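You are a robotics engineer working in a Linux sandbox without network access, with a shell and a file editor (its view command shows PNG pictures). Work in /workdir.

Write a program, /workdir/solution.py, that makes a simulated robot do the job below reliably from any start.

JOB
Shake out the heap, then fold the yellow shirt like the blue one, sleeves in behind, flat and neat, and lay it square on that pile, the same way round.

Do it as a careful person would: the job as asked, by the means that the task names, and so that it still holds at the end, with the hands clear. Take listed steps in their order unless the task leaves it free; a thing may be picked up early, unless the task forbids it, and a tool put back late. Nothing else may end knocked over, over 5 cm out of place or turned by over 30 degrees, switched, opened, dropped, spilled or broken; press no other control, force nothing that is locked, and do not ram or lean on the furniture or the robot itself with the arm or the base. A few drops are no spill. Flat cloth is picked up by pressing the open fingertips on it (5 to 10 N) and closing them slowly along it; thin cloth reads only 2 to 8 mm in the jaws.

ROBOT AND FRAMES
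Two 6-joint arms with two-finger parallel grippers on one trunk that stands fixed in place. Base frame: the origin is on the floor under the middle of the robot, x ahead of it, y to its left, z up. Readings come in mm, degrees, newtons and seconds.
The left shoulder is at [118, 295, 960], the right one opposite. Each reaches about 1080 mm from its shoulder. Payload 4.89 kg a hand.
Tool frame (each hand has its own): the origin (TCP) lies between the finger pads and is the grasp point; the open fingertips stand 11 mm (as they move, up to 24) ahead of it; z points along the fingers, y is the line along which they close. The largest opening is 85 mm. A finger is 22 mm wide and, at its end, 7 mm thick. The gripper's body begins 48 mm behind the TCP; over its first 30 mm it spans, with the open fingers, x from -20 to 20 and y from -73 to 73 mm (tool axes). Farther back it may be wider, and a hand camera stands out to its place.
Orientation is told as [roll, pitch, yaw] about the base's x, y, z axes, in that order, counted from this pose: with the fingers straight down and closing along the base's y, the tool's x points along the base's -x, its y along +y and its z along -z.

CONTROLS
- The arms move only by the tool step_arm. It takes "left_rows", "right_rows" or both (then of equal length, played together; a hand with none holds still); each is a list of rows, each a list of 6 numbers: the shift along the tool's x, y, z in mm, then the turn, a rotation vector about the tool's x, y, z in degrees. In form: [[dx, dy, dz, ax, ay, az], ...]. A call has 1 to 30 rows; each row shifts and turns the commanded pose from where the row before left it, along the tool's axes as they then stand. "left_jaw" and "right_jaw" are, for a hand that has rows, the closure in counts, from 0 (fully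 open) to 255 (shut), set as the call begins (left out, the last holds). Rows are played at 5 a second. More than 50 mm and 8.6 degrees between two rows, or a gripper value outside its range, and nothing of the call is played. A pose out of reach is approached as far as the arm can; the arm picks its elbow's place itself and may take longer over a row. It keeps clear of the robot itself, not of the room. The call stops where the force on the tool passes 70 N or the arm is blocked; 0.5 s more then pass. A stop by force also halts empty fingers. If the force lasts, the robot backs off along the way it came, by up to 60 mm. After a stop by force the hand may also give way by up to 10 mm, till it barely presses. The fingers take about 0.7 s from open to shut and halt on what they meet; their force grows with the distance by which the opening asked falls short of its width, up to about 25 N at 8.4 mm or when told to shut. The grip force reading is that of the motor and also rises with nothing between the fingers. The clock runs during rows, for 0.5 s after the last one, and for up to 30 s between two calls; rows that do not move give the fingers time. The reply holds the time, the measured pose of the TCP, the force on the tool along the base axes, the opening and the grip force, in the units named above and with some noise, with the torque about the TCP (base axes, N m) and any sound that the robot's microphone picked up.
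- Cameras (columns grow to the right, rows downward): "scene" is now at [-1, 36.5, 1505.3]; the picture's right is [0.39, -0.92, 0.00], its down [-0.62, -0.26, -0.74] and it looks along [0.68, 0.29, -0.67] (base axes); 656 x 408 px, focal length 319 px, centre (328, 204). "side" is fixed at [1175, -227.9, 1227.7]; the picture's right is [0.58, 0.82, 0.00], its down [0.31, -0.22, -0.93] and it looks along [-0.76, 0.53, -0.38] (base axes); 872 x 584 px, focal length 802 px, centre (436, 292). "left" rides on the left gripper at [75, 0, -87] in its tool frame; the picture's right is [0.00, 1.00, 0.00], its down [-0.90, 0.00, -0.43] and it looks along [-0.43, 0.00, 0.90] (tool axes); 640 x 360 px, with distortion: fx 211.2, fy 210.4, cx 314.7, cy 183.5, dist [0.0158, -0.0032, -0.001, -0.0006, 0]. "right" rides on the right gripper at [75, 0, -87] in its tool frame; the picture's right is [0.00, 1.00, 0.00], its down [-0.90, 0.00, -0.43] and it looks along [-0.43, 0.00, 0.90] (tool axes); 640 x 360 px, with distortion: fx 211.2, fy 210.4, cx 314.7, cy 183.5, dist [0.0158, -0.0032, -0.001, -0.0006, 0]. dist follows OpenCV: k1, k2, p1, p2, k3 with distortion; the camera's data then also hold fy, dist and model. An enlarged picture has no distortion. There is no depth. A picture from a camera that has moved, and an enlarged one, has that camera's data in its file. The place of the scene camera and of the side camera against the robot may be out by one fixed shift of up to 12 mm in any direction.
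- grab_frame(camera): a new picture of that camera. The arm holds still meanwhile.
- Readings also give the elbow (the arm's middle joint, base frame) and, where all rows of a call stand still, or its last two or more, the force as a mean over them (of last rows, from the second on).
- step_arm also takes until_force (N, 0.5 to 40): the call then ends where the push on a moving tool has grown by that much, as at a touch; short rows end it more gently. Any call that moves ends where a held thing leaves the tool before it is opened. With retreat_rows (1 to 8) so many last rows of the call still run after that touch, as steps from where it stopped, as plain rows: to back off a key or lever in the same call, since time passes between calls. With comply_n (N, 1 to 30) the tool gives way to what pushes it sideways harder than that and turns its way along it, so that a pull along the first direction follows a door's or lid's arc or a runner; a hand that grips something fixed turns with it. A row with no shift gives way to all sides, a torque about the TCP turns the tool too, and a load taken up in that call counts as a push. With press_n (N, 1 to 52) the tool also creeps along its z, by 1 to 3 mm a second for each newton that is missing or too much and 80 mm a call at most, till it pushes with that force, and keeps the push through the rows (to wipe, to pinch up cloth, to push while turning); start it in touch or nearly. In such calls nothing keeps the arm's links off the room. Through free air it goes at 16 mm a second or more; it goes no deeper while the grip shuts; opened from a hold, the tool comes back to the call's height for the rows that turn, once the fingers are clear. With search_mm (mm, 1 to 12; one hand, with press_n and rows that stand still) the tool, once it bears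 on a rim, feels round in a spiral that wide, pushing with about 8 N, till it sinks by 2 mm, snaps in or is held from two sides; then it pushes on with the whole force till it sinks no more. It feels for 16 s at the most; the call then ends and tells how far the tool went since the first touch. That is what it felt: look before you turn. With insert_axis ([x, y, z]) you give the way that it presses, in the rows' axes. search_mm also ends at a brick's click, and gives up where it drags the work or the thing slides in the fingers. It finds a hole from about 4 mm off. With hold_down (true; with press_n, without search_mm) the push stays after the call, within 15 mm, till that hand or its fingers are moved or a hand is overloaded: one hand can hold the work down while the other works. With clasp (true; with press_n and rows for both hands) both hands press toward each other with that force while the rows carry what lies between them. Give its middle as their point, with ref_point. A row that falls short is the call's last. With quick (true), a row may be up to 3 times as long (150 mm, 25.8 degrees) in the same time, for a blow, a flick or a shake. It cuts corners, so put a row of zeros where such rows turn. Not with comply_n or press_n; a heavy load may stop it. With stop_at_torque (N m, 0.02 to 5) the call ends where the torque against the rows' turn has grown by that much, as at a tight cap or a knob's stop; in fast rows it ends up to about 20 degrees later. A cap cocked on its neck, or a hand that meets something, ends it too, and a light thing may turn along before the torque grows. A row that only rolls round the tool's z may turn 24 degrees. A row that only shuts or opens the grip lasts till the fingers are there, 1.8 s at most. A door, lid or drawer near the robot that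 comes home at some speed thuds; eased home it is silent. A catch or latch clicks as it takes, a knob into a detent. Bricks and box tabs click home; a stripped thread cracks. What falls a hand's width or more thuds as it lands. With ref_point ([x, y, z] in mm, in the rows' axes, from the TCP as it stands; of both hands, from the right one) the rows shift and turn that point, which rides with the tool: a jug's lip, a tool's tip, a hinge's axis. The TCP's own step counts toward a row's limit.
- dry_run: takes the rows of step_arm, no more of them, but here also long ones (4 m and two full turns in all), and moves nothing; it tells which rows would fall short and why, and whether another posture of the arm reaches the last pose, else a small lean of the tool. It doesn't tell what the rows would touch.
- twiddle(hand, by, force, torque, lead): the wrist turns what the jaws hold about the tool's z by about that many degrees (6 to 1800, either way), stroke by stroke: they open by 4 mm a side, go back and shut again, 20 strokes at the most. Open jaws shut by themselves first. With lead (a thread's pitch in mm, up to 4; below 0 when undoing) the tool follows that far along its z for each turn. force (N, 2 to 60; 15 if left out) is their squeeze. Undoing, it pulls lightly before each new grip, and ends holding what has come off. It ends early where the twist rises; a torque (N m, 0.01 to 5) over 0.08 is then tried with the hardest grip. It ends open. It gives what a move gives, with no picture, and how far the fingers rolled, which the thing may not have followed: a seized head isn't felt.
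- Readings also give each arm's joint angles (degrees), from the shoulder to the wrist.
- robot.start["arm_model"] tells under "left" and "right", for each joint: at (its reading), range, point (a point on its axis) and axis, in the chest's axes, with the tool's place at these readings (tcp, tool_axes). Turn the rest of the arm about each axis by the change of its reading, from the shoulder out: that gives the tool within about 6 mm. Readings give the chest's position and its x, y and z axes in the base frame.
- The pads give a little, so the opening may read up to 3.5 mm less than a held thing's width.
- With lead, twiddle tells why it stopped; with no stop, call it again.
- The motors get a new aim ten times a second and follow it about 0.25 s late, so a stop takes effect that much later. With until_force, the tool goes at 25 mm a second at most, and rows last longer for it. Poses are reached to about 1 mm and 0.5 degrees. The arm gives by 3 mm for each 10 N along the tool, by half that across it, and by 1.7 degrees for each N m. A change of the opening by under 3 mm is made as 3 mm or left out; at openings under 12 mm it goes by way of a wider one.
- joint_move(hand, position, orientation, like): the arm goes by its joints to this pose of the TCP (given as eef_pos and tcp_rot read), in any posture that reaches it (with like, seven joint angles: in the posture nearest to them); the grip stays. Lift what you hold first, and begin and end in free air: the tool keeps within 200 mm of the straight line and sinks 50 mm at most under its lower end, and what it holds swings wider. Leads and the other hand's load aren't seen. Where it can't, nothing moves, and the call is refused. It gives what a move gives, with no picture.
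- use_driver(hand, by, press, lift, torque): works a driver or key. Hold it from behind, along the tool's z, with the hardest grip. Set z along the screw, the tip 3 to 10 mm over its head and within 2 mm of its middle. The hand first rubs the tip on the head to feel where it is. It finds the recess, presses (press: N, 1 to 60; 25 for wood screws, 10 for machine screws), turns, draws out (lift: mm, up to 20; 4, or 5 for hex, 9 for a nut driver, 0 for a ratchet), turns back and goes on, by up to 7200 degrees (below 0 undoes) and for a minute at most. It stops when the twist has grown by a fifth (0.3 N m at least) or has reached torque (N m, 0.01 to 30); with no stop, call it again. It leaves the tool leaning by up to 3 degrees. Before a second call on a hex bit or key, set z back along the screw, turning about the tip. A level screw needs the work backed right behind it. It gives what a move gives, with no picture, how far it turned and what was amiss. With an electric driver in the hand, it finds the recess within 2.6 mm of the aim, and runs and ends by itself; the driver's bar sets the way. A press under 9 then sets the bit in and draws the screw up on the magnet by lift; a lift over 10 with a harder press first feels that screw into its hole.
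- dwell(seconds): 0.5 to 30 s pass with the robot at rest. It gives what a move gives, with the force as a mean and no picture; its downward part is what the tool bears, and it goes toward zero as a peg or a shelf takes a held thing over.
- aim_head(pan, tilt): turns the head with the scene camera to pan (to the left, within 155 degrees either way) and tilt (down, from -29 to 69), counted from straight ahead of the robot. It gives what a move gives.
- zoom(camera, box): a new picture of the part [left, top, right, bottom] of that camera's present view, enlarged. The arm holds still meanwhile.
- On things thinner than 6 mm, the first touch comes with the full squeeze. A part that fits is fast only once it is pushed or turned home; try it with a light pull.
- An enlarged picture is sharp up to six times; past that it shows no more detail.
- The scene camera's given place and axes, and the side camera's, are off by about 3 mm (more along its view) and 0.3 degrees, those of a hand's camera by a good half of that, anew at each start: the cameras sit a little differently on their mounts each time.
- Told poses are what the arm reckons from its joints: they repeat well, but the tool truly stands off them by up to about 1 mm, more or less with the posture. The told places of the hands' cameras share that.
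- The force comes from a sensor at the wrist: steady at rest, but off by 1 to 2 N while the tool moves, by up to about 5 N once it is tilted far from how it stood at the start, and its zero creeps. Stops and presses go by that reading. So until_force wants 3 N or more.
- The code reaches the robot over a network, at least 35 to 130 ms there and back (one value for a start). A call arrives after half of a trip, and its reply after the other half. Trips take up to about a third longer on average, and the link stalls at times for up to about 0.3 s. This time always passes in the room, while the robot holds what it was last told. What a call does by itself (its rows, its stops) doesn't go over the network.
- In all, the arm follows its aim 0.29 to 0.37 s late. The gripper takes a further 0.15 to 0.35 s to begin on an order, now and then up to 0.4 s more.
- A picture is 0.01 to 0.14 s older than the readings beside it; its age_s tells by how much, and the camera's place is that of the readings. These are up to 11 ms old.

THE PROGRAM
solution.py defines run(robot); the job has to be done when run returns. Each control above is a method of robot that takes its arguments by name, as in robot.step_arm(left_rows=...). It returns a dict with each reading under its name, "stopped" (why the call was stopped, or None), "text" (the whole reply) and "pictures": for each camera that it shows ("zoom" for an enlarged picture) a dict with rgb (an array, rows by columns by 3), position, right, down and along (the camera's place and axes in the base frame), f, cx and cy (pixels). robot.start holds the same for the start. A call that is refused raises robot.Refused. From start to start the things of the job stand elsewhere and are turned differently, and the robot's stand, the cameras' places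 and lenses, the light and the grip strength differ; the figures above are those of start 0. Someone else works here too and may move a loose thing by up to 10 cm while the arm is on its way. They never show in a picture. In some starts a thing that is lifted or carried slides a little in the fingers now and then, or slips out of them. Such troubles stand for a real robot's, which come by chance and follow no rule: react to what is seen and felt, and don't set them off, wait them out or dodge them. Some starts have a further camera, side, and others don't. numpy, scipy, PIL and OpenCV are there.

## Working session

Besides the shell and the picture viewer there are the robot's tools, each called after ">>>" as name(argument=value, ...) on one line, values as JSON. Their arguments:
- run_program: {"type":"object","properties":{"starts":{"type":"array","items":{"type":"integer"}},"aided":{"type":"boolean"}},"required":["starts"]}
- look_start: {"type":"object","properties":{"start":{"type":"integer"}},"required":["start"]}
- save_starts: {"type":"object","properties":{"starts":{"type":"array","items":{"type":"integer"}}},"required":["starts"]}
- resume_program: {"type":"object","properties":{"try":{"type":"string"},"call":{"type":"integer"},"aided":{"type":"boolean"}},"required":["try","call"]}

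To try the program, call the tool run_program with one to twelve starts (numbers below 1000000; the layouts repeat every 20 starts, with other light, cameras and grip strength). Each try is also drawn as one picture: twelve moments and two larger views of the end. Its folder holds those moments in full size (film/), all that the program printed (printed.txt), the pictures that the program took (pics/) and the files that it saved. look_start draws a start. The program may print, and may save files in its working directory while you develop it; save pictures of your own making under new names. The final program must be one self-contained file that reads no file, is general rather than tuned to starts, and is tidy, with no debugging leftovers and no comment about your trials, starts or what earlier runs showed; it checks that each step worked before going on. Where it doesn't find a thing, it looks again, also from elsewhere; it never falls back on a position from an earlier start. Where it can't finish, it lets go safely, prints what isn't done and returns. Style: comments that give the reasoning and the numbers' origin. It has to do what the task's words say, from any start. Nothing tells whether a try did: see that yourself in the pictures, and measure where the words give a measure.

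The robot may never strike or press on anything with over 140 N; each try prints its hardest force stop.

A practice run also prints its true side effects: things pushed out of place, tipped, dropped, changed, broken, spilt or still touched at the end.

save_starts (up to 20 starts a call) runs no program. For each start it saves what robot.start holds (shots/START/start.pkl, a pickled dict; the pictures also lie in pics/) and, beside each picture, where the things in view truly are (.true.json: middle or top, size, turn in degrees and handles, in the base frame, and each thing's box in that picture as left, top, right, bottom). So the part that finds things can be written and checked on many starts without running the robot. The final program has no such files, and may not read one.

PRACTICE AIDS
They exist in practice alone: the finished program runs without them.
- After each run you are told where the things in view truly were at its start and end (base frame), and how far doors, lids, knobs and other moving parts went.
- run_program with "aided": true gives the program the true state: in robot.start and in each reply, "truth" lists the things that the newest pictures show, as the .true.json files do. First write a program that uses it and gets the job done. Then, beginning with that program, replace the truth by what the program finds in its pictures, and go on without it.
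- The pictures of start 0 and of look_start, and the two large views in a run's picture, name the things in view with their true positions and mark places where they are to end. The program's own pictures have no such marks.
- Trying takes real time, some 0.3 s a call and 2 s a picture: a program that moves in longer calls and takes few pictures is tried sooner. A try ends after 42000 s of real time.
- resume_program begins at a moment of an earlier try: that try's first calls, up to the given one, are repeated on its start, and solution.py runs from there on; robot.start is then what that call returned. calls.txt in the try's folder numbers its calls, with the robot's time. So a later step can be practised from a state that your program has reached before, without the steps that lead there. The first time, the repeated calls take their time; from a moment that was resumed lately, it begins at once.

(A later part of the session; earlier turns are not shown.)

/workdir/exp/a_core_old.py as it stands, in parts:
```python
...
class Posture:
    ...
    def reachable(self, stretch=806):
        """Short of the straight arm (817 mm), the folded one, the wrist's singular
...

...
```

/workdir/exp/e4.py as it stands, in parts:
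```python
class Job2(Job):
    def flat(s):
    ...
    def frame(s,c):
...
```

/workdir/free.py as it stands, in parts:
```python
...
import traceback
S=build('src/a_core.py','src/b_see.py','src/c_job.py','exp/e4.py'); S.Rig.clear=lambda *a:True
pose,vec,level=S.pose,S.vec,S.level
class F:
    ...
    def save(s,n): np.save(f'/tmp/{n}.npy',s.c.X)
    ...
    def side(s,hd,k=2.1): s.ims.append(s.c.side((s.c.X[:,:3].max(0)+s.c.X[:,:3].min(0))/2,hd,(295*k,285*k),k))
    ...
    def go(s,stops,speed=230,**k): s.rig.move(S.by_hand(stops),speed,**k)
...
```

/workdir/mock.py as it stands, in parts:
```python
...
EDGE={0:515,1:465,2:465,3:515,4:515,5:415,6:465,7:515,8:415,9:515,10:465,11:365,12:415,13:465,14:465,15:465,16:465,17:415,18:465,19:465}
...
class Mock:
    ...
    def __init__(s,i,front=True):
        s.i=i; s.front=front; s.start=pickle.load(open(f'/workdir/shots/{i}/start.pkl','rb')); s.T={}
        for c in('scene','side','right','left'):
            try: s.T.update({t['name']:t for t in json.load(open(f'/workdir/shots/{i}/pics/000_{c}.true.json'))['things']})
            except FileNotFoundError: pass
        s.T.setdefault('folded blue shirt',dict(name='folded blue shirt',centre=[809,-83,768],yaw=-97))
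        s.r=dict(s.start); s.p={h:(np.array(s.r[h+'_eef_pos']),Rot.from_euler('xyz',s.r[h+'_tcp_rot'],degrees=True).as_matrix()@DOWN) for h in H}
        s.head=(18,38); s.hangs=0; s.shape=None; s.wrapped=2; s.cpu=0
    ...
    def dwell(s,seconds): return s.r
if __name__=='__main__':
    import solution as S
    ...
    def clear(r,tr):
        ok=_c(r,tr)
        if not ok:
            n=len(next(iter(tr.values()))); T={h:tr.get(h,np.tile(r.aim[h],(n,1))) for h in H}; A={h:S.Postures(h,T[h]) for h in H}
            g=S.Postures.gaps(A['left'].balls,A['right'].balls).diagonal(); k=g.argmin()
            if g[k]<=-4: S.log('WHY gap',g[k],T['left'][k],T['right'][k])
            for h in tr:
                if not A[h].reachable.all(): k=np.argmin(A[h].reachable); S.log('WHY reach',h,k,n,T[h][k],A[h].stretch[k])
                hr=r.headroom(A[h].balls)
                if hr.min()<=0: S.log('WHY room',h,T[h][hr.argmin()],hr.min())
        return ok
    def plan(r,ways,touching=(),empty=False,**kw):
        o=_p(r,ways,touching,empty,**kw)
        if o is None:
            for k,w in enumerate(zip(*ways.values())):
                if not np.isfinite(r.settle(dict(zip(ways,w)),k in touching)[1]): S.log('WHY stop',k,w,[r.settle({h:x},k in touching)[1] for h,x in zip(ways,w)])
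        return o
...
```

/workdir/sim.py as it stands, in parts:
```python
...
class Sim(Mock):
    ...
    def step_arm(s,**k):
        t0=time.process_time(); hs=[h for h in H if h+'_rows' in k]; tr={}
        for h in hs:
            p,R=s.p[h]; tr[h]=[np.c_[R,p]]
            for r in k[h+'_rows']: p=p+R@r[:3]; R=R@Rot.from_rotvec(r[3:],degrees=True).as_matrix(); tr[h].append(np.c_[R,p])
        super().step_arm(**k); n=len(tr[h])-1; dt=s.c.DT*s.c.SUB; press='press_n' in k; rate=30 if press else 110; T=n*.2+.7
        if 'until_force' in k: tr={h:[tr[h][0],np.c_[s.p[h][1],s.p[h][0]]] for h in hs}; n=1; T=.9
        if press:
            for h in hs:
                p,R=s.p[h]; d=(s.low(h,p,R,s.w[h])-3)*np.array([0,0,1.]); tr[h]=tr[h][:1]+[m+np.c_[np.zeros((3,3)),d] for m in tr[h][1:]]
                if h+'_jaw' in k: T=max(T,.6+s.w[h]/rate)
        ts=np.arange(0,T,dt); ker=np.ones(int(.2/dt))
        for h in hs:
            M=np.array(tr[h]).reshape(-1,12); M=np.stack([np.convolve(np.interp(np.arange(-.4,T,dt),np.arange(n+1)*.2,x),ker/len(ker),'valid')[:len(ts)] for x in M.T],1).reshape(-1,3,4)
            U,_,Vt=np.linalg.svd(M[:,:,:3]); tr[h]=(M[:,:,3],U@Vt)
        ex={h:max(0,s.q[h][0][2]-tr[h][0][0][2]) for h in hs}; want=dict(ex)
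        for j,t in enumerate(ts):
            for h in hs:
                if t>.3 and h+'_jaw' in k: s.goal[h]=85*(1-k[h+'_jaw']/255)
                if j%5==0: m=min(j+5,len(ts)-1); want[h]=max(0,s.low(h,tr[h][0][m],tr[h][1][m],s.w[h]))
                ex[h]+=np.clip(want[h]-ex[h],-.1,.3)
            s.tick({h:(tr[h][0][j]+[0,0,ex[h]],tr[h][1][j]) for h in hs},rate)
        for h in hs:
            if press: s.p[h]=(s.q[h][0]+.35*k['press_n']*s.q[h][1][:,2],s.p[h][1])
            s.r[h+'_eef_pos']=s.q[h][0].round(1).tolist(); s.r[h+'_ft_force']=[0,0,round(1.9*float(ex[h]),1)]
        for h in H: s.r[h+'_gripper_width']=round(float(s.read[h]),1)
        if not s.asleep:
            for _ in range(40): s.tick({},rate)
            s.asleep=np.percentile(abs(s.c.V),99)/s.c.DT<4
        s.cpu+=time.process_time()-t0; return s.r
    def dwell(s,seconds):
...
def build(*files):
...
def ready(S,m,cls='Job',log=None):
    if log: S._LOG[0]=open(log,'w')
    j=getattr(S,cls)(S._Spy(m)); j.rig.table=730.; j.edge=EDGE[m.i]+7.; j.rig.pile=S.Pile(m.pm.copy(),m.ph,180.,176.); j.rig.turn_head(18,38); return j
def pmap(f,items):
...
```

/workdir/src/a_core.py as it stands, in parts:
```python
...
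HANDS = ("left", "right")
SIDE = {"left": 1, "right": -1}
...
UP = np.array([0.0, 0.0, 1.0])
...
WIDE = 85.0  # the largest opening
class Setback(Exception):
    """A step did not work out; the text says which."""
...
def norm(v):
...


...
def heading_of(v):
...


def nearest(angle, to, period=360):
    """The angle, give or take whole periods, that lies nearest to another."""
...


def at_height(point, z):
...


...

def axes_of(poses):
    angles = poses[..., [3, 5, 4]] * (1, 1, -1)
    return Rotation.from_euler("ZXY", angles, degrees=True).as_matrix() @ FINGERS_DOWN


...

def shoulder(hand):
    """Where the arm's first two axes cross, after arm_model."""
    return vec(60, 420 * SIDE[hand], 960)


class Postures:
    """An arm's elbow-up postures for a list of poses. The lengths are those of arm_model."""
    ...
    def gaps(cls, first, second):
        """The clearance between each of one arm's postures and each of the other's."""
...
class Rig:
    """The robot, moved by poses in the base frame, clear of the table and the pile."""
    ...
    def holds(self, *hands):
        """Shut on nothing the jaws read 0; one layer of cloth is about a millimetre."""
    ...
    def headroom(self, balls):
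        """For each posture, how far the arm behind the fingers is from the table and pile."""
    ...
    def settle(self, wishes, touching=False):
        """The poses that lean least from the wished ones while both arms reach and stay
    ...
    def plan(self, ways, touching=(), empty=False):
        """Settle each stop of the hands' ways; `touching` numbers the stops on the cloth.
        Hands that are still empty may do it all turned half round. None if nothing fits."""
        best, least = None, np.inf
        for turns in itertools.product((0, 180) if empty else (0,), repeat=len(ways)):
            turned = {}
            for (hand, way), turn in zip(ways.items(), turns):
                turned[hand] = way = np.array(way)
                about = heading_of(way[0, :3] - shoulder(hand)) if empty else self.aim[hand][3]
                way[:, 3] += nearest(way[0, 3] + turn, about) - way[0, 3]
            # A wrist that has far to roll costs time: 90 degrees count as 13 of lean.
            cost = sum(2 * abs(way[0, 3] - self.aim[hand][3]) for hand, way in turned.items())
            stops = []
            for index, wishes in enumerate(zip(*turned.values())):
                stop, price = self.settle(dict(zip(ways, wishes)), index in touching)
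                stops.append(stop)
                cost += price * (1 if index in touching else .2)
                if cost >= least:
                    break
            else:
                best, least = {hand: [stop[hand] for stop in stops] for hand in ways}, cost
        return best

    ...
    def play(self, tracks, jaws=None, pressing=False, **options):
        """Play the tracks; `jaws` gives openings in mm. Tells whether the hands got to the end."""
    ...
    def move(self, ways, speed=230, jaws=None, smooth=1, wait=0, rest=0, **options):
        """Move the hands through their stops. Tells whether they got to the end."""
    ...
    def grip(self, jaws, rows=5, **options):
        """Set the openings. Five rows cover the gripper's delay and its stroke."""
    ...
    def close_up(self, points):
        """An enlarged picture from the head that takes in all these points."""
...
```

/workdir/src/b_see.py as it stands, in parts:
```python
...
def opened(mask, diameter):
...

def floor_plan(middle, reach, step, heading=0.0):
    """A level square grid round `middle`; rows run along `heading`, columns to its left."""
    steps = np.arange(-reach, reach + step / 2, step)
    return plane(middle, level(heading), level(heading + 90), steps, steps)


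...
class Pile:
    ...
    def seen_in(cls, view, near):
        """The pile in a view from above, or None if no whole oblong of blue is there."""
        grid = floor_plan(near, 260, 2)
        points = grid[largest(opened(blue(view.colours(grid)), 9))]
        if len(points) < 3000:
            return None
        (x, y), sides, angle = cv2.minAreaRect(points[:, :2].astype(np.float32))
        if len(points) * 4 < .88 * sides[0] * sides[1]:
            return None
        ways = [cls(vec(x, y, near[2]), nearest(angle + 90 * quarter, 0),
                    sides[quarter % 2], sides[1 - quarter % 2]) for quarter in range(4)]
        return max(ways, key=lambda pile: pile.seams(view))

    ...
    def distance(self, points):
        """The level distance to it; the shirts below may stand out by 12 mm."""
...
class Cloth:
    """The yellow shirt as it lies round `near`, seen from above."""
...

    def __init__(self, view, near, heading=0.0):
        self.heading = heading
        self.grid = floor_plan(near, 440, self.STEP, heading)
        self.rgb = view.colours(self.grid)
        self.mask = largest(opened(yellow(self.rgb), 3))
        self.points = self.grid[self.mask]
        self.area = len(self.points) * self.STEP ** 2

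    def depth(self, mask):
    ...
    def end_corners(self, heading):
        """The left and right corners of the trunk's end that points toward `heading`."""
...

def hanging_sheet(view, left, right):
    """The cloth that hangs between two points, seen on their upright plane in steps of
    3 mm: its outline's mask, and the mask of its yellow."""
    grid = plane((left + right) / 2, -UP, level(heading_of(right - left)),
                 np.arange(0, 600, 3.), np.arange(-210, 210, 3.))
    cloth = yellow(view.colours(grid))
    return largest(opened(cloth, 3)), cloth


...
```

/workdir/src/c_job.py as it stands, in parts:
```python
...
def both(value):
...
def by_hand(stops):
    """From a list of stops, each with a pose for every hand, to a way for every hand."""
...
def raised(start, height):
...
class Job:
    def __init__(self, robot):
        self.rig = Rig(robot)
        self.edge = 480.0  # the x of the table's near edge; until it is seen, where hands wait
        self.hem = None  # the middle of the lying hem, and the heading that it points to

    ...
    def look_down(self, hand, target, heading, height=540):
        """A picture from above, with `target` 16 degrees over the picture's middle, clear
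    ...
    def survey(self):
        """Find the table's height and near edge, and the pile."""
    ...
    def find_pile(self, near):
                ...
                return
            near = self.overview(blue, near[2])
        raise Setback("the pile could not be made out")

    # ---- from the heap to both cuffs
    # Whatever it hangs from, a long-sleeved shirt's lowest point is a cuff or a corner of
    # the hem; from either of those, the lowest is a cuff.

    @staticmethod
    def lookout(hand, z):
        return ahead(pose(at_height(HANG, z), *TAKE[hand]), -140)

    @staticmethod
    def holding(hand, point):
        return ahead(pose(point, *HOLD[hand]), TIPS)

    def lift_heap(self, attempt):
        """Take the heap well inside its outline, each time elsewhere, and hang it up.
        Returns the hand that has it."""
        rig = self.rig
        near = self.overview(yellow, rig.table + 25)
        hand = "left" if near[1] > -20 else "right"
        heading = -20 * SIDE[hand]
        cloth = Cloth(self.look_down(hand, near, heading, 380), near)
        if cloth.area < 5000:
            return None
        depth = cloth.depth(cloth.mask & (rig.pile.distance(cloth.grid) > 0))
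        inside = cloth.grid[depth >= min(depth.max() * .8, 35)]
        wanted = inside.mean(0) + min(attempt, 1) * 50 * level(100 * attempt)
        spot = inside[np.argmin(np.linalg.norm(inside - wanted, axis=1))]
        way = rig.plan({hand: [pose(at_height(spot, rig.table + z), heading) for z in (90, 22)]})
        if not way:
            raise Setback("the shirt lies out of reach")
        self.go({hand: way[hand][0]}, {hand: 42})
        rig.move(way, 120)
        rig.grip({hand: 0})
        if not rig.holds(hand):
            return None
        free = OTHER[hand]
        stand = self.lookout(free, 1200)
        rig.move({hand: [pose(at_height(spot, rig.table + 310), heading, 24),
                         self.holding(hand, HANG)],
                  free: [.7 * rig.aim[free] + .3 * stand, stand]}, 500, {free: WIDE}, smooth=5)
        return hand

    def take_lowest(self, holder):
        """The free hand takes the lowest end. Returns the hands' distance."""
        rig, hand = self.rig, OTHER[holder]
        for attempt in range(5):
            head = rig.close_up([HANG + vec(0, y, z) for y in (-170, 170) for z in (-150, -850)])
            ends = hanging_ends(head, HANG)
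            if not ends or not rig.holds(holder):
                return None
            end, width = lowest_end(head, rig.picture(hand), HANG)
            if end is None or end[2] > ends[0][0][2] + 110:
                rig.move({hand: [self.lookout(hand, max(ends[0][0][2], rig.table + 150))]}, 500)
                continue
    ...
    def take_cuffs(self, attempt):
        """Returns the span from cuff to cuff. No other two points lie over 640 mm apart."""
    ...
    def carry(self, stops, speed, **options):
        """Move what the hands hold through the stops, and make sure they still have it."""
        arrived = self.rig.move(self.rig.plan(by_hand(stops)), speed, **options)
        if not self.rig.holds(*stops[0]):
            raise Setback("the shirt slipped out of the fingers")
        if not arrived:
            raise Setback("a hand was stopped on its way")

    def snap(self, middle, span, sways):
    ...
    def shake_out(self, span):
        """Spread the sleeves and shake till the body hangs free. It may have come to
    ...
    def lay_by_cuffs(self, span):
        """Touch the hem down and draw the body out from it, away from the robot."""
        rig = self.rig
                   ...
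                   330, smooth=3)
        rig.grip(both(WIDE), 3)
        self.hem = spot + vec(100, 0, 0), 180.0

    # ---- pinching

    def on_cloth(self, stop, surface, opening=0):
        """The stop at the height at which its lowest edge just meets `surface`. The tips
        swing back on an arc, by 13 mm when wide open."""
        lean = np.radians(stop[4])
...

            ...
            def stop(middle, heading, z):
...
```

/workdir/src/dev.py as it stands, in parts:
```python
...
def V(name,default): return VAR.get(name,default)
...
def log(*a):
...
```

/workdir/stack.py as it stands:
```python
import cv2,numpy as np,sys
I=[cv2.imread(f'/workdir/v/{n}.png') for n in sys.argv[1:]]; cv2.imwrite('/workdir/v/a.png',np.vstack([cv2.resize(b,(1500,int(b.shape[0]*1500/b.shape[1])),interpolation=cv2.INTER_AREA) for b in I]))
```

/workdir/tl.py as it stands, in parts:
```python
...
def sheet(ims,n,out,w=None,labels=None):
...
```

```bash
cd /workdir
cp -r src exp/src_010
python3 - <<'E'
import re
p='/workdir/src/a_core.py'; s=open(p).read()
s=s.replace('''def axes_of(poses):''','''def half_turned(poses):
    """The same poses of the fingers, with the camera on the other side."""
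    return poses * (1, 1, 1, 1, -1, -1) + (0, 0, 0, 180, 0, 0)


def axes_of(poses):''')
s=s.replace('''def shoulder(hand):''','''class Frame:
    """A place and a heading. On the shirt: the hem's middle, and the way to the collar."""

    def __init__(self, origin, heading):
        self.origin, self.heading = origin, float(heading)

    def at(self, along, right=0.0, up=0.0):
        return (self.origin + along * level(self.heading) + right * level(self.heading - 90)
                + up * UP)

    def local(self, points):
        return [(points - self.origin) @ level(self.heading - angle) for angle in (0, 90)]

    def moved(self, along, right=0.0, turn=0.0):
        return Frame(self.at(along, right), self.heading + turn)


def shoulder(hand):''')
s=s.replace('''itertools.product((0, 180) if empty else (0,), repeat=len(ways))''','''itertools.product({False, empty}, repeat=len(ways))''')
s=s.replace('''turned[hand] = way = np.array(way)
''','''turned[hand] = way = half_turned(np.array(way)) if turn else np.array(way)
''').replace("nearest(way[0, 3] + turn, about)","nearest(way[0, 3], about)")
open(p,'w').write(s)

p='/workdir/src/b_see.py'; s=open(p).read()
s=s.replace('''        """The pile in a view from above, or None if no whole oblong of blue is there."""
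        grid = floor_plan(near, 260, 2)''','''        """The pile in a view from above, or None if no whole oblong of blue is there.
        Its top is domed, with the outline 20 mm lower."""
        grid = floor_plan(near - 20 * UP, 260, 2)''')
s=s.replace('''    def __init__(self, view, near, heading=0.0):
        self.heading = heading
        self.grid = floor_plan(near, 440, self.STEP, heading)''','''    # Half of a crew neck and its shoulder in mm: along the shirt, and out from its middle.
    NECKLINE = np.array([(0, -10), (0, 10), (4, 30), (11, 40), (19, 50), (12, 62), (6, 75),
                         (0, 88), (-6, 100)])

    def __init__(self, view, near):
        self.grid = floor_plan(near, 440, self.STEP)''')
s=s.replace('''

def hanging_sheet(''','''
    @staticmethod
    def limits(keys, values, stations):
        picks = [values[abs(keys - station) < 3] for station in stations]
        if not all(len(pick) for pick in picks):
            raise Setback("the shirt does not lie as it was put down")
        return np.array([(pick.min(), pick.max()) for pick in picks]).T

    def sides(self, frame, stations):
        """How far to the right the left edge and the right edge lie, at these places along."""
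        return self.limits(*frame.local(self.points), stations)

    def ends(self, frame, stations):
        """How far along the cloth begins and ends, at these places to the right."""
        return self.limits(*frame.local(self.points)[::-1], stations)

    def neck(self, hem, width):
        """The frame in which NECKLINE best fits the outline of the right shoulder, and the
        mean misfit. A body is about 1.35 times as long as its hem is wide."""
        off_outline = np.minimum(self.depth(self.mask) + self.depth(~self.mask) - self.STEP, 14)
        shifts = np.array(list(itertools.product(np.arange(-50, 40, 2.), np.arange(-50, 50, 2.))))
        origins = hem.at(1.35 * width + shifts[:, :1], shifts[:, 1:])
        fits = []
        for turn in range(-24, 25, 4):
            line = Frame(vec(0, 0, 0), hem.heading + turn).at(*self.NECKLINE.T[..., None])
            cells = (origins[:, None] + line - self.grid[0, 0])[..., :2] / self.STEP
            misfit = ndimage.map_coordinates(off_outline, cells.T, order=1, cval=14).mean(0)
            cost = misfit + np.sum((shifts / 45) ** 2, axis=1) + (turn / 22) ** 2
            best = np.argmin(cost)
            fits.append((cost[best], Frame(origins[best], hem.heading + turn), misfit[best]))
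        return min(fits, key=lambda fit: fit[0])[1:]


def squared(frame, stations, rights):
    """The frame moved sideways and turned onto the line through most of these places."""
    first, second = np.triu_indices(len(stations), 3)
    slope = np.median((rights[second] - rights[first]) / (stations[second] - stations[first]))
    return frame.moved(0, np.median(rights - slope * stations), -np.degrees(np.arctan(slope)))


def hanging_sheet(''')
s=s.replace("\n\n\n\ndef floor_plan","\n\n\ndef floor_plan")
open(p,'w').write(s)

p='/workdir/src/c_job.py'; s=open(p).read()
s=s[:s.index("    # ---- pinching")]
s=s.replace("self.hem = None  # the middle of the lying hem, and the heading that it points to","self.hem = None  # the frame of the shirt as it lies")
s=s.replace('''        rig.grip(both(WIDE), 3)
        self.hem = spot + vec(100, 0, 0), 180.0
''','''        rig.grip(both(WIDE), 3)
        # A cuff may cling to a finger: flick it off, then rise straight.
        rig.play({hand: np.array([rig.aim[hand] + pose((0, SIDE[hand] * y, z)) for y, z in
                                  ((-25, 45), (35, 10), (-25, 60), (35, 25), (0, 110))])
                  for hand in HANDS}, quick=True)
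        self.hem = Frame(spot + vec(100, 0, 0), 0)
''')
s=s.replace('''        """Move what the hands hold through the stops, and make sure they still have it."""
        arrived = self.rig.move(self.rig.plan(by_hand(stops)), speed, **options)
''','''        """Move what the hands hold through the stops, and make sure they still have it."""
        ways = by_hand(stops)
        for hand, way in ways.items():
            if abs(nearest(way[0][3] - self.rig.aim[hand][3], 0)) > 90:
                ways[hand] = half_turned(np.array(way))
        arrived = self.rig.move(self.rig.plan(ways), speed, **options)
''')
open(p,'w').write(s)
E
cat > src/d_fold.py <<'E'
    # ---- pinching and letting go

    @staticmethod
    def on_cloth(stop, surface, opening):
        """The stop at the height at which its lowest edge just meets `surface`. The tips
        swing back on an arc, by 13 mm when wide open."""
        lean = np.radians(stop[4])
        back = 13 * (opening / WIDE) ** 2.7
        return raised(stop, surface - stop[2] + 11 * abs(np.sin(lean)) - back * np.cos(lean))

    def pinch(self, stops, opening, layers):
        """Press the open fingertips on the cloth at the first stop and shut them along it,
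        with the wrists so that the other stops can follow. A pressed layer is 1.3 mm thick."""
        rig = self.rig
        ways = rig.plan(by_hand(stops), touching=[0], empty=True)
        if not ways:
            raise Setback("the shirt lies out of reach")

        def above(height, hands):
            return {hand: self.on_cloth(ways[hand][0], ways[hand][0][2] + 1.3 * layers + height,
                                        opening) for hand in hands}

        hands = list(ways)
        self.go(above(22, hands), dict.fromkeys(hands, opening))
        for force in (7, 10):
            rig.move(by_hand([above(-2, hands)]), 60, pressing=True)
            rig.play({hand: np.array([rig.aim[hand]] * 2) for hand in hands},
                     dict.fromkeys(hands, 0), press_n=force)
            hands = [hand for hand in hands if not rig.holds(hand)]
            if not hands:
                return
            opening += 14
            rig.move(by_hand([above(22, hands)]), 60)
            rig.grip(dict.fromkeys(hands, opening), 2)
        raise Setback("the cloth could not be pinched")

    def let_go(self, opening, slide):
        """Open a little, slide off the cloth low down, which strokes its edge flat, and rise."""
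        rig = self.rig
        rig.grip(both(opening), 2)
        rig.move(rig.plan({hand: [rig.aim[hand] + pose(slide + 4 * UP),
                                  rig.aim[hand] + pose(1.2 * slide + 60 * UP)] for hand in HANDS}),
                 150)

    @staticmethod
    def pair(middle, facing, span, trail=0.0, slope=0.0):
        """Both hands on a line that lies across `facing`, closing across that line. The tips
        are swung toward `facing` by `trail` degrees, and the left hand is higher by `slope`."""
        across, rise, _ = span / 2 * level(slope)
        half = across * level(facing + 90) + rise * UP
        return {hand: pose(middle + SIDE[hand] * half, facing + 90, slope, -trail)
                for hand in HANDS}

    def look_at(self, point, height=450):
        heading = nearest(self.hem.heading, 0, 90) if abs(self.hem.heading) > 45 else 0
        return Cloth(self.look_down("left", point, heading, height), point)

    def beside_pile(self, x, half_width, gap):
        """The place on the table at this x that is farthest to the right while a line
        along x through it stays clear of the pile."""
        line = np.linspace(-1, 1, 15)[:, None] * vec(half_width, 0, 0)
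        place = vec(x, 500, self.rig.table)
        while place[1] > 20 and self.rig.pile.distance(place + line).min() > gap:
            place[1] -= 5
        return place

    # ---- laying it out face up

    def find_hem(self, cloth):
        """Set the frame on the hem's corners."""
        right, left = cloth.end_corners(self.hem.heading + 180)
        width = norm(left - right)
        log("hem", left, right, width)
        if not 190 < width < 330:
            raise Setback("the hem did not come to lie straight")
        self.hem = Frame(at_height((left + right) / 2, self.rig.table),
                         nearest(heading_of(left - right) - 90, 0))
        return width

    def hang_by_hem(self):
        """Returns the hands' distance, and whether the shirt's front faces the robot."""
        rig = self.rig
        self.width = self.find_hem(self.look_at(self.hem.at(60, 0, 2), 430))
        hem, span, show = self.hem, self.width - 36, vec(700, 220, rig.table + 540)
        facing = nearest(hem.heading, -45, 180)
        self.pinch([self.pair(hem.at(11), facing, span),
                    self.pair(show - 200 * UP, -105, span, -30)], 34, 2)
        self.carry([self.pair(hem.at(11, 0, 40), facing, span),
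                    self.pair(hem.at(90, 0, 260), facing, span),
                    self.pair((hem.at(90, 0, 380) + show) / 2 - vec(50, 0, 0), .6 * facing, span),
                    self.pair(show, 0, span)], 420, smooth=4, rest=2)
        left, right = rig.aim["left"][:3], rig.aim["right"][:3]
        view = rig.close_up([left + vec(0, 150, 0), right - vec(0, 150, 540)])
        mask, plain = hanging_sheet(view, left, right)
        drop = 3 * np.flatnonzero(mask.any(1)).max(initial=0)
        # The print on the chest is about 4000 mm2; the back is plain.
        printed = 9 * np.sum(opened(mask & ~plain, 3)[:, 40:100])
        log("hang", drop, printed)
        if not 1.3 < drop / self.width < 2.1:
            raise Setback("the shirt did not hang straight from its hem")
        return span, printed > 900

    def lay_face_up(self, slant):
        """Hang the shirt by its hem and draw it out over the table, back first. It hangs
        askew by `slant` degrees, so that one sleeve falls clear of its shoulder."""
        span, front = self.hang_by_hem()
        if front:
            hem = Frame(self.beside_pile(max(self.edge + 155, 630), 130, 45), 88)
        else:
            hem = Frame(self.beside_pile(self.edge + 270, 230, 190) - vec(230, 0, 0), 15)
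        facing, sign = hem.heading - 180 * front, -1 if front else 1
        track = hem.moved(10, 0, -slant)
        for run in range(440, 250, -30):
            stops = [self.pair(track.at(share * run, 0, z), facing - turn * slant, span,
                               sign * trail, sign * slope * slant)
                     for share, z, turn, slope, trail in (
                         (.9, 510, 1, 1, 15), (1, 430, 1, 1, 30), (.77, 240, .5, .85, 40),
                         (.3, 55, 0, .3, 45), (0, 11, 0, 0, 45))]
            if all(self.rig.plan(by_hand([stop]), empty=True) for stop in stops[:3]):
                break
        halfway = (self.rig.aim["left"] + self.rig.aim["right"])[:3] / 4 + track.at(350, 0, 540) / 2
        self.carry([self.pair(halfway, (facing - slant) / 2, span, 0, sign * slant / 2), stops[0]],
                   330, smooth=4, rest=1)
        self.carry(stops[1:], 280, smooth=3)
        self.let_go(28, -35 * level(hem.heading))
        self.hem = hem

    def find_fold_line(self):
        """Where the line of the first fold meets the hem and the shoulder; None if that
        shoulder is hidden by its sleeve."""
        cloth = self.look_at(self.hem.at(220, 40, 3), 470)
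        self.find_hem(cloth)
        corner = cloth.end_corners(self.hem.heading + 180)[0]
        hem = self.hem.moved(0, self.hem.local(corner)[1] - self.width / 2)
        neck, misfit = cloth.neck(hem, self.width)
        top = np.interp(self.half, *Cloth.NECKLINE.T[::-1])
        beyond = cloth.ends(neck, self.half + vec(-20, 0, 20))[1] - top
        log("neck", hem.local(neck.origin), neck.heading - hem.heading, misfit, beyond, cloth.area)
        if misfit > V("misfit", 4) or beyond.max() > 25:
            return None
        return hem.at(cloth.ends(hem, [self.half])[0, 0], self.half), neck.at(top, self.half)

    # ---- folding
    # Cloth hangs straight down from a hand and then lies flat. So to leave a fold where it
    # belongs, the hand goes up and down at 45 degrees; on an arc it would roll the fold on.

    def tauten(self, middle, facing, span, trail):
        """Part the hands till the cloth between them pulls; returns their distance. 1.5 N
        keep the sag of a shirt that weighs under 1 N to 20 mm."""
        def pull():
            forces = [vec(*self.rig.reading[hand + "_ft_force"]) for hand in HANDS]
            return (forces[1] - forces[0]) @ level(facing + 90) / 2

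        slack = pull()
        for more in (4, 10, 16, 22):
            self.carry([self.pair(middle, facing, span + more, trail)], 60, rest=2)
            log("pull", more, pull() - slack)
            if pull() - slack > 1.5:
                break
        return span + more

    def fold_first_side(self, bottom, top):
        """Hung from the fold's line, the side and its sleeve fall in behind the back. Drawn
        out toward the robot, the shirt then lies face down with them on top."""
        rig = self.rig
        line = Frame((bottom + top) / 2, heading_of(top - bottom) - 90)
        span = norm(top - bottom) - 29
        x = max(self.edge + 35, 510)
        corner = self.beside_pile(x + 110, 110, 45) - vec(110, 0, 0)
        end = Frame(corner + vec(0, 14 + span / 2, 0), 0)
        # The lower sleeve touches down 70 mm toward the hem, so that it lies at its own slope.
        hang = end.at(300, 70, 530)
        self.pinch([self.pair(line.origin, line.heading, span), self.pair(hang, 0, span, 30)], 30, 2)
        self.carry([self.pair(line.at(0, 0, 40), line.heading, span),
                    self.pair(line.at(-60, 0, 250), line.heading, span + 2),
                    self.pair(line.at(-30, 0, 470), line.heading / 2, span + 2, 15),
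                    self.pair(hang, 0, span - 8, 30)], 330, smooth=4, rest=2)
        span = self.tauten(hang, 0, span, 30)
        rig.close_up([hang + vec(0, 250, 20), hang - vec(0, 250, 500)])
        self.carry([self.pair(end.at(*place), 0, span, trail) for place, trail in (
            ((395, 70, 470), 45), ((405, 70, 420), 45), ((275, 0, 230), 45), ((65, 0, 40), 55),
            ((0, 0, 14), 55))], 260, smooth=3)
        self.let_go(24, vec(-32, 0, 0))
        self.length = span + 25
        self.hem = Frame(corner + vec(self.half - 10, 0, 0), 90)

    def fold_second_side(self):
        """One hand turns the hem's corner in. The other takes the sleeve by its middle, so
        that the cuff trails and comes to lie on top, within the width."""
        cloth = self.look_at(self.hem.at(self.length / 2, 110, 5), 480)
        stations = np.linspace(.1, .9, 15) * self.length
        fold = squared(self.hem, stations, cloth.sides(self.hem, stations)[0])
        fold = fold.moved(np.median(cloth.ends(fold, range(60, 160, 20))[0]),
                          2 * self.half + V("second", -2))
        along, right = fold.local(cloth.points)
        flap, sleeve = cloth.sides(fold, [18])[1, 0] - 7, right.max()
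        reach = min(sleeve / 2 + 12, 2 * self.half - 15)
        seam = cloth.ends(fold, [reach])[1, 0]
        log("second", fold.origin, fold.heading, flap, sleeve, seam, cloth.area)
        if not (10 < flap < 70 and .55 < sleeve / self.length < .95):
            raise Setback("the first side did not fold as it should")
        line = .68 * self.length
        stops = [{"left": pose(fold.at(*left), fold.heading),
                  "right": pose(fold.at(16, share * flap, z), fold.heading, 0, -trail)}
                 for left, share, z, trail in (
                     ((seam - 28, reach, 0), 1, 0, 0),
                     ((line, .72 * reach, .3 * reach), .7, .6 * flap, 0),
                     ((line, 0, reach), .2, flap + 2, 15),
                     ((line, -.53 * reach, .55 * reach), -.55, .7 * flap + 3, 30),
                     ((line, -.92 * reach, 28), -.8, 14, V("corner_trail", 40)))]
        self.pinch(stops, 30, 2)
        self.carry(stops[1:], 200, smooth=2)
        self.let_go(24, 14 * level(fold.heading + 90))
        self.hem = fold.moved(0, -self.half)

    def measure_strip(self, length, height):
        """Square the frame to the strip. Returns its width, how far its sides stray from
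        straight, and how far along its shoulders lie."""
        cloth = self.look_at(self.hem.at(length / 2, 0, height), 420)
        stations = np.linspace(.12, .86, 17) * length
        hem = squared(self.hem, stations, cloth.sides(self.hem, stations).mean(0))
        self.hem = hem = hem.moved(np.median(cloth.ends(hem, range(-60, 61, 20))[0]))
        left, right = cloth.sides(hem, stations)
        width = np.median(right - left)
        shoulders = cloth.ends(hem, vec(-1, 1) * (width / 2 - 20))[1]
        log("strip", hem.origin, hem.heading, width, shoulders, left.round(), right.round())
        return width, abs(np.r_[-left, right] - width / 2).max(), shoulders.mean()

    def fold_in_half(self):
        """Take the hem to the shoulders. First the strip is drawn toward the pile, which
        brings the shoulders into the right arm's reach."""
        width, stray, length = self.measure_strip(self.length, 8)
        if abs(width - self.rig.pile.width) > V("wtol", 25) or stray > V("stol", 22):
            raise Setback("the sides did not fold straight")
        hem, span, facing = self.hem, width - 38, self.hem.heading - 180
        drawn = hem.moved(-130)
        stops = [self.pair(place, facing, span, trail) for place, trail in (
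            (hem.at(12), 0), (hem.at(14, 0, 45), 0), (drawn.at(75, 0, 110), -20),
            (drawn.at(length / 2 - 15, 0, length / 2 - 18), 0),
            (drawn.at(length / 2 + 25, 0, length / 2 - 22), 20),
            (drawn.at(length - V("short", 30), 0, 24), 35))]
        self.pinch(stops, 32, 4)
        self.carry(stops[1:], 180, smooth=2)
        self.let_go(28, 28 * level(hem.heading))
        self.hem = drawn.moved(length / 2)

    def lay_on_pile(self):
        """Pinched through shoulders and hem, the packet hangs as a shut pouch. It is drawn
        out over the pile from the fold to the collar, which turns it face up."""
        rig = self.rig
        self.find_pile(rig.pile.middle)
        width, stray, length = self.measure_strip(self.length / 2, 12)
        fold, span, facing = self.hem, width - 42, self.hem.heading - 180
        pile = Frame(rig.pile.middle, rig.pile.heading)
        held = length - 16
        near = -(length + 8) / 2
        stops = [self.pair(fold.at(held), facing, span),
                 self.pair(fold.at(held - 15, 0, 45), facing, span),
                 self.pair(fold.at(40, 0, held), facing, span),
                 self.pair(fold.at(10, 0, held + 100), facing + 20, span),
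                 self.pair((fold.at(0, 0, held + 110) + pile.at(near, 0, held + 50)) / 2,
                           (facing + pile.heading) / 2 + 10, span),
                 self.pair(pile.at(near - 5, 0, held + 40), pile.heading, span)]
        stops += [self.pair(pile.at(near + along, 0, z), pile.heading, span, trail)
                  for along, z, trail in ((0, held - 8, 0), (.42 * held, .72 * held, -15),
                                          (held - 22, 48, -30), (held - 8, 22, -30))]
        self.pinch(stops, V("last_opening", 40), 8)
        self.carry(stops[1:6], 220, smooth=4, rest=1)
        rig.close_up([pile.at(near, 150, 250), pile.at(near, -150, -60)])
        self.carry(stops[6:], 150, smooth=2)
        rig.close_up([pile.at(150, 150, 100), pile.at(-150, -150, -20), pile.at(-150, 150, -20)])
        self.let_go(36, V("sweep", 30) * level(pile.heading))
        self.hem = pile

    def inspect(self):
        rig = self.rig
        top = rig.pile.middle + 8 * UP
        cloth = Cloth(self.look_down("right", top, 20, 340), top)
        along, right = self.hem.local(cloth.points)
        log("final", [along.min(), along.max(), right.min(), right.max()], cloth.area,
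            cloth.ends(self.hem, range(-60, 61, 30)).round(),
            cloth.sides(self.hem, range(-60, 61, 30)).round())
        self.go({})
        rig.close_up([top + vec(x, y, 0) for x in (-150, 150) for y in (-150, 150)])

    def fold_and_stack(self):
        # A fold's round edge takes up 5 mm of the cloth on either side.
        self.half = self.rig.pile.width / 2 + V("half", -3)
        for slant in (V("slant", 20), 28):
            self.lay_face_up(slant)
            line = self.find_fold_line()
            if line:
                break
        else:
            raise Setback("the shoulder did not come to lie clear")
        self.fold_first_side(*line)
        self.fold_second_side()
        self.fold_in_half()
        self.lay_on_pile()
        self.inspect()


def run(robot):
    job = Job(robot)
    job.survey()
    span = job.take_cuffs(0)
    job.shake_out(span)
    job.lay_by_cuffs(span)
    job.fold_and_stack()
E
cat > simtest.py <<'E'
"""own sim, from S1 on, with the real program: simtest.py layout[:c[:up]] ..."""
from sim import *
import traceback
S=build('src/a_core.py','src/b_see.py','src/c_job.py','src/d_fold.py'); np.set_printoptions(precision=0,suppress=True,linewidth=200)
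_c,_p=S.Rig.clear,S.Rig.plan
def clear(r,tr):
    ok=_c(r,tr)
    if not ok:
        n=len(next(iter(tr.values()))); T={h:tr.get(h,np.tile(r.aim[h],(n,1))) for h in H}; A={h:S.Postures(h,T[h]) for h in H}
        g=S.Postures.gaps(A['left'].balls,A['right'].balls).diagonal(); k=g.argmin()
        if g[k]<=-4: S.log('WHY gap',g[k],T['left'][k],T['right'][k])
        for h in tr:
            if not A[h].reachable.all(): k=np.argmin(A[h].reachable); S.log('WHY reach',h,k,n,T[h][k],A[h].stretch[k])
            hr=r.headroom(A[h].balls)
            if hr.min()<=0: S.log('WHY room',h,T[h][hr.argmin()],hr.min())
    return ok
def plan(r,ways,touching=(),empty=False,**kw):
    o=_p(r,ways,touching,empty,**kw)
    if o is None:
        for k,w in enumerate(zip(*ways.values())):
            if not np.isfinite(r.settle(dict(zip(ways,w)),k in touching)[1]): S.log('WHY stop',k,w,[r.settle({h:x},k in touching)[1] for h,x in zip(ways,w)])
    return o
S.Rig.clear,S.Rig.plan=clear,plan
def one(arg):
    i,c,up=(list(map(int,arg.split(':')))+[13,-1][arg.count(':'):]); m=Sim(i,c=c,mut=.35); j=ready(S,m,log=f'/tmp/sim{i}.txt'); ims=[]
    hem=S.vec(max(EDGE[i]+37,520)+115,max(m.pm[1]+410,280),730); m.c.flat(hem[:2],183,up); m.dwell(.2); j.hem=S.Frame(hem,0)
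    look=j.look_at
    def spy(p,*a): o=look(p,*a); ims.append(m.c.top(p,0,(500,570),2,pile=m.pile)); return o
    j.look_at=spy
    try: j.fold_and_stack(); r='ok'
    except Exception as e: S.log(traceback.format_exc()); r=repr(e)
    print(arg,r,m.r['clock'],*[l[:200] for l in open(f'/tmp/sim{i}.txt').read().split('\n') if l.startswith(('WHY','final'))][-2:],sep=' | ')
    np.save(f'/tmp/end{i}.npy',m.c.X); ims=ims[1:]+[m.c.top(m.pm,m.ph,(250,285),1,pile=m.pile) if r=='ok' else m.c.top((700,250),0,(750,855),3,pile=m.pile)]
    return (ims+[ims[0]*0]*6)[:6] if len(ims)<6 else ims[-6:]
if __name__=='__main__': sheet(sum(pmap(one,sys.argv[1:]),[]),6,'/workdir/v/a.png')
E
python3 - <<'E'
p='/workdir/sim.py'; s=open(p).read()
s=s.replace('''        for h in H: s.r[h+'_gripper_width']''','''        if all(s.pin[h] and len(s.pin[h][0]) for h in H):
            a,b=(s.pin[h][0] for h in H); d=s.c.X[a,:3].mean(0)-s.c.X[b,:3].mean(0); L=np.linalg.norm(d); F=.4*max(L+3-np.linalg.norm(s.c.R[a].mean(0)-s.c.R[b].mean(0)),0)*d/L
            s.r['left_ft_force']=(-F).round(1).tolist(); s.r['right_ft_force']=F.round(1).tolist()
        for h in H: s.r[h+'_gripper_width']''').replace("m.ph,180.,176.","m.ph,183.,180.")
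open(p,'w').write(s)
p='/workdir/free.py'; s=open(p).read(); s=s.replace("'exp/e4.py'","'src/d_fold.py'"); open(p,'w').write(s)
p='/workdir/mock.py'; s=open(p).read(); s=s.replace("centre=[809,-83,768],yaw=-97","centre=[810,-73,768],yaw=-78"); open(p,'w').write(s)
E
export OMP_NUM_THREADS=1 OPENBLAS_NUM_THREADS=1; time python3 simtest.py 3 5
```

```text
3 | Setback('the arms found no clear way') | 11.4 | WHY stop 0 [[858.4, 314.2, 1203.3, -22.0, -20.0, 15.0], [671.6, 389.7, 1276.7, -22.0, -20.0, 15.0]] [900.0, inf] | WHY stop 1 [[858.4, 314.2, 1203.3, -22.0, -20.0, 15.0], [671.6, 389.7, 1276.7, -22.0, -20.0, 15.0]] [900.0, inf]
5 | ok | 97.8 | WHY reach right 5 11 [643.0, 283.5, 1286.3, 22.3, 30.9, 24.4] 810.15 | final [-77.13, 94.59, -104.29, 108.66] 31252.0 [[-76.0, -75.0, -74.0, -69.0, -62.0], [79.0, 93.0, 89.0, 88.0, 90.0]] [[-87.0, -99.0, -103.0, -104.0, -103.0], [89.0, 109.0, 105.0, 101.0, 99.0]]
real	1m56.265s
user	2m5.661s
sys	0m0.168s
```

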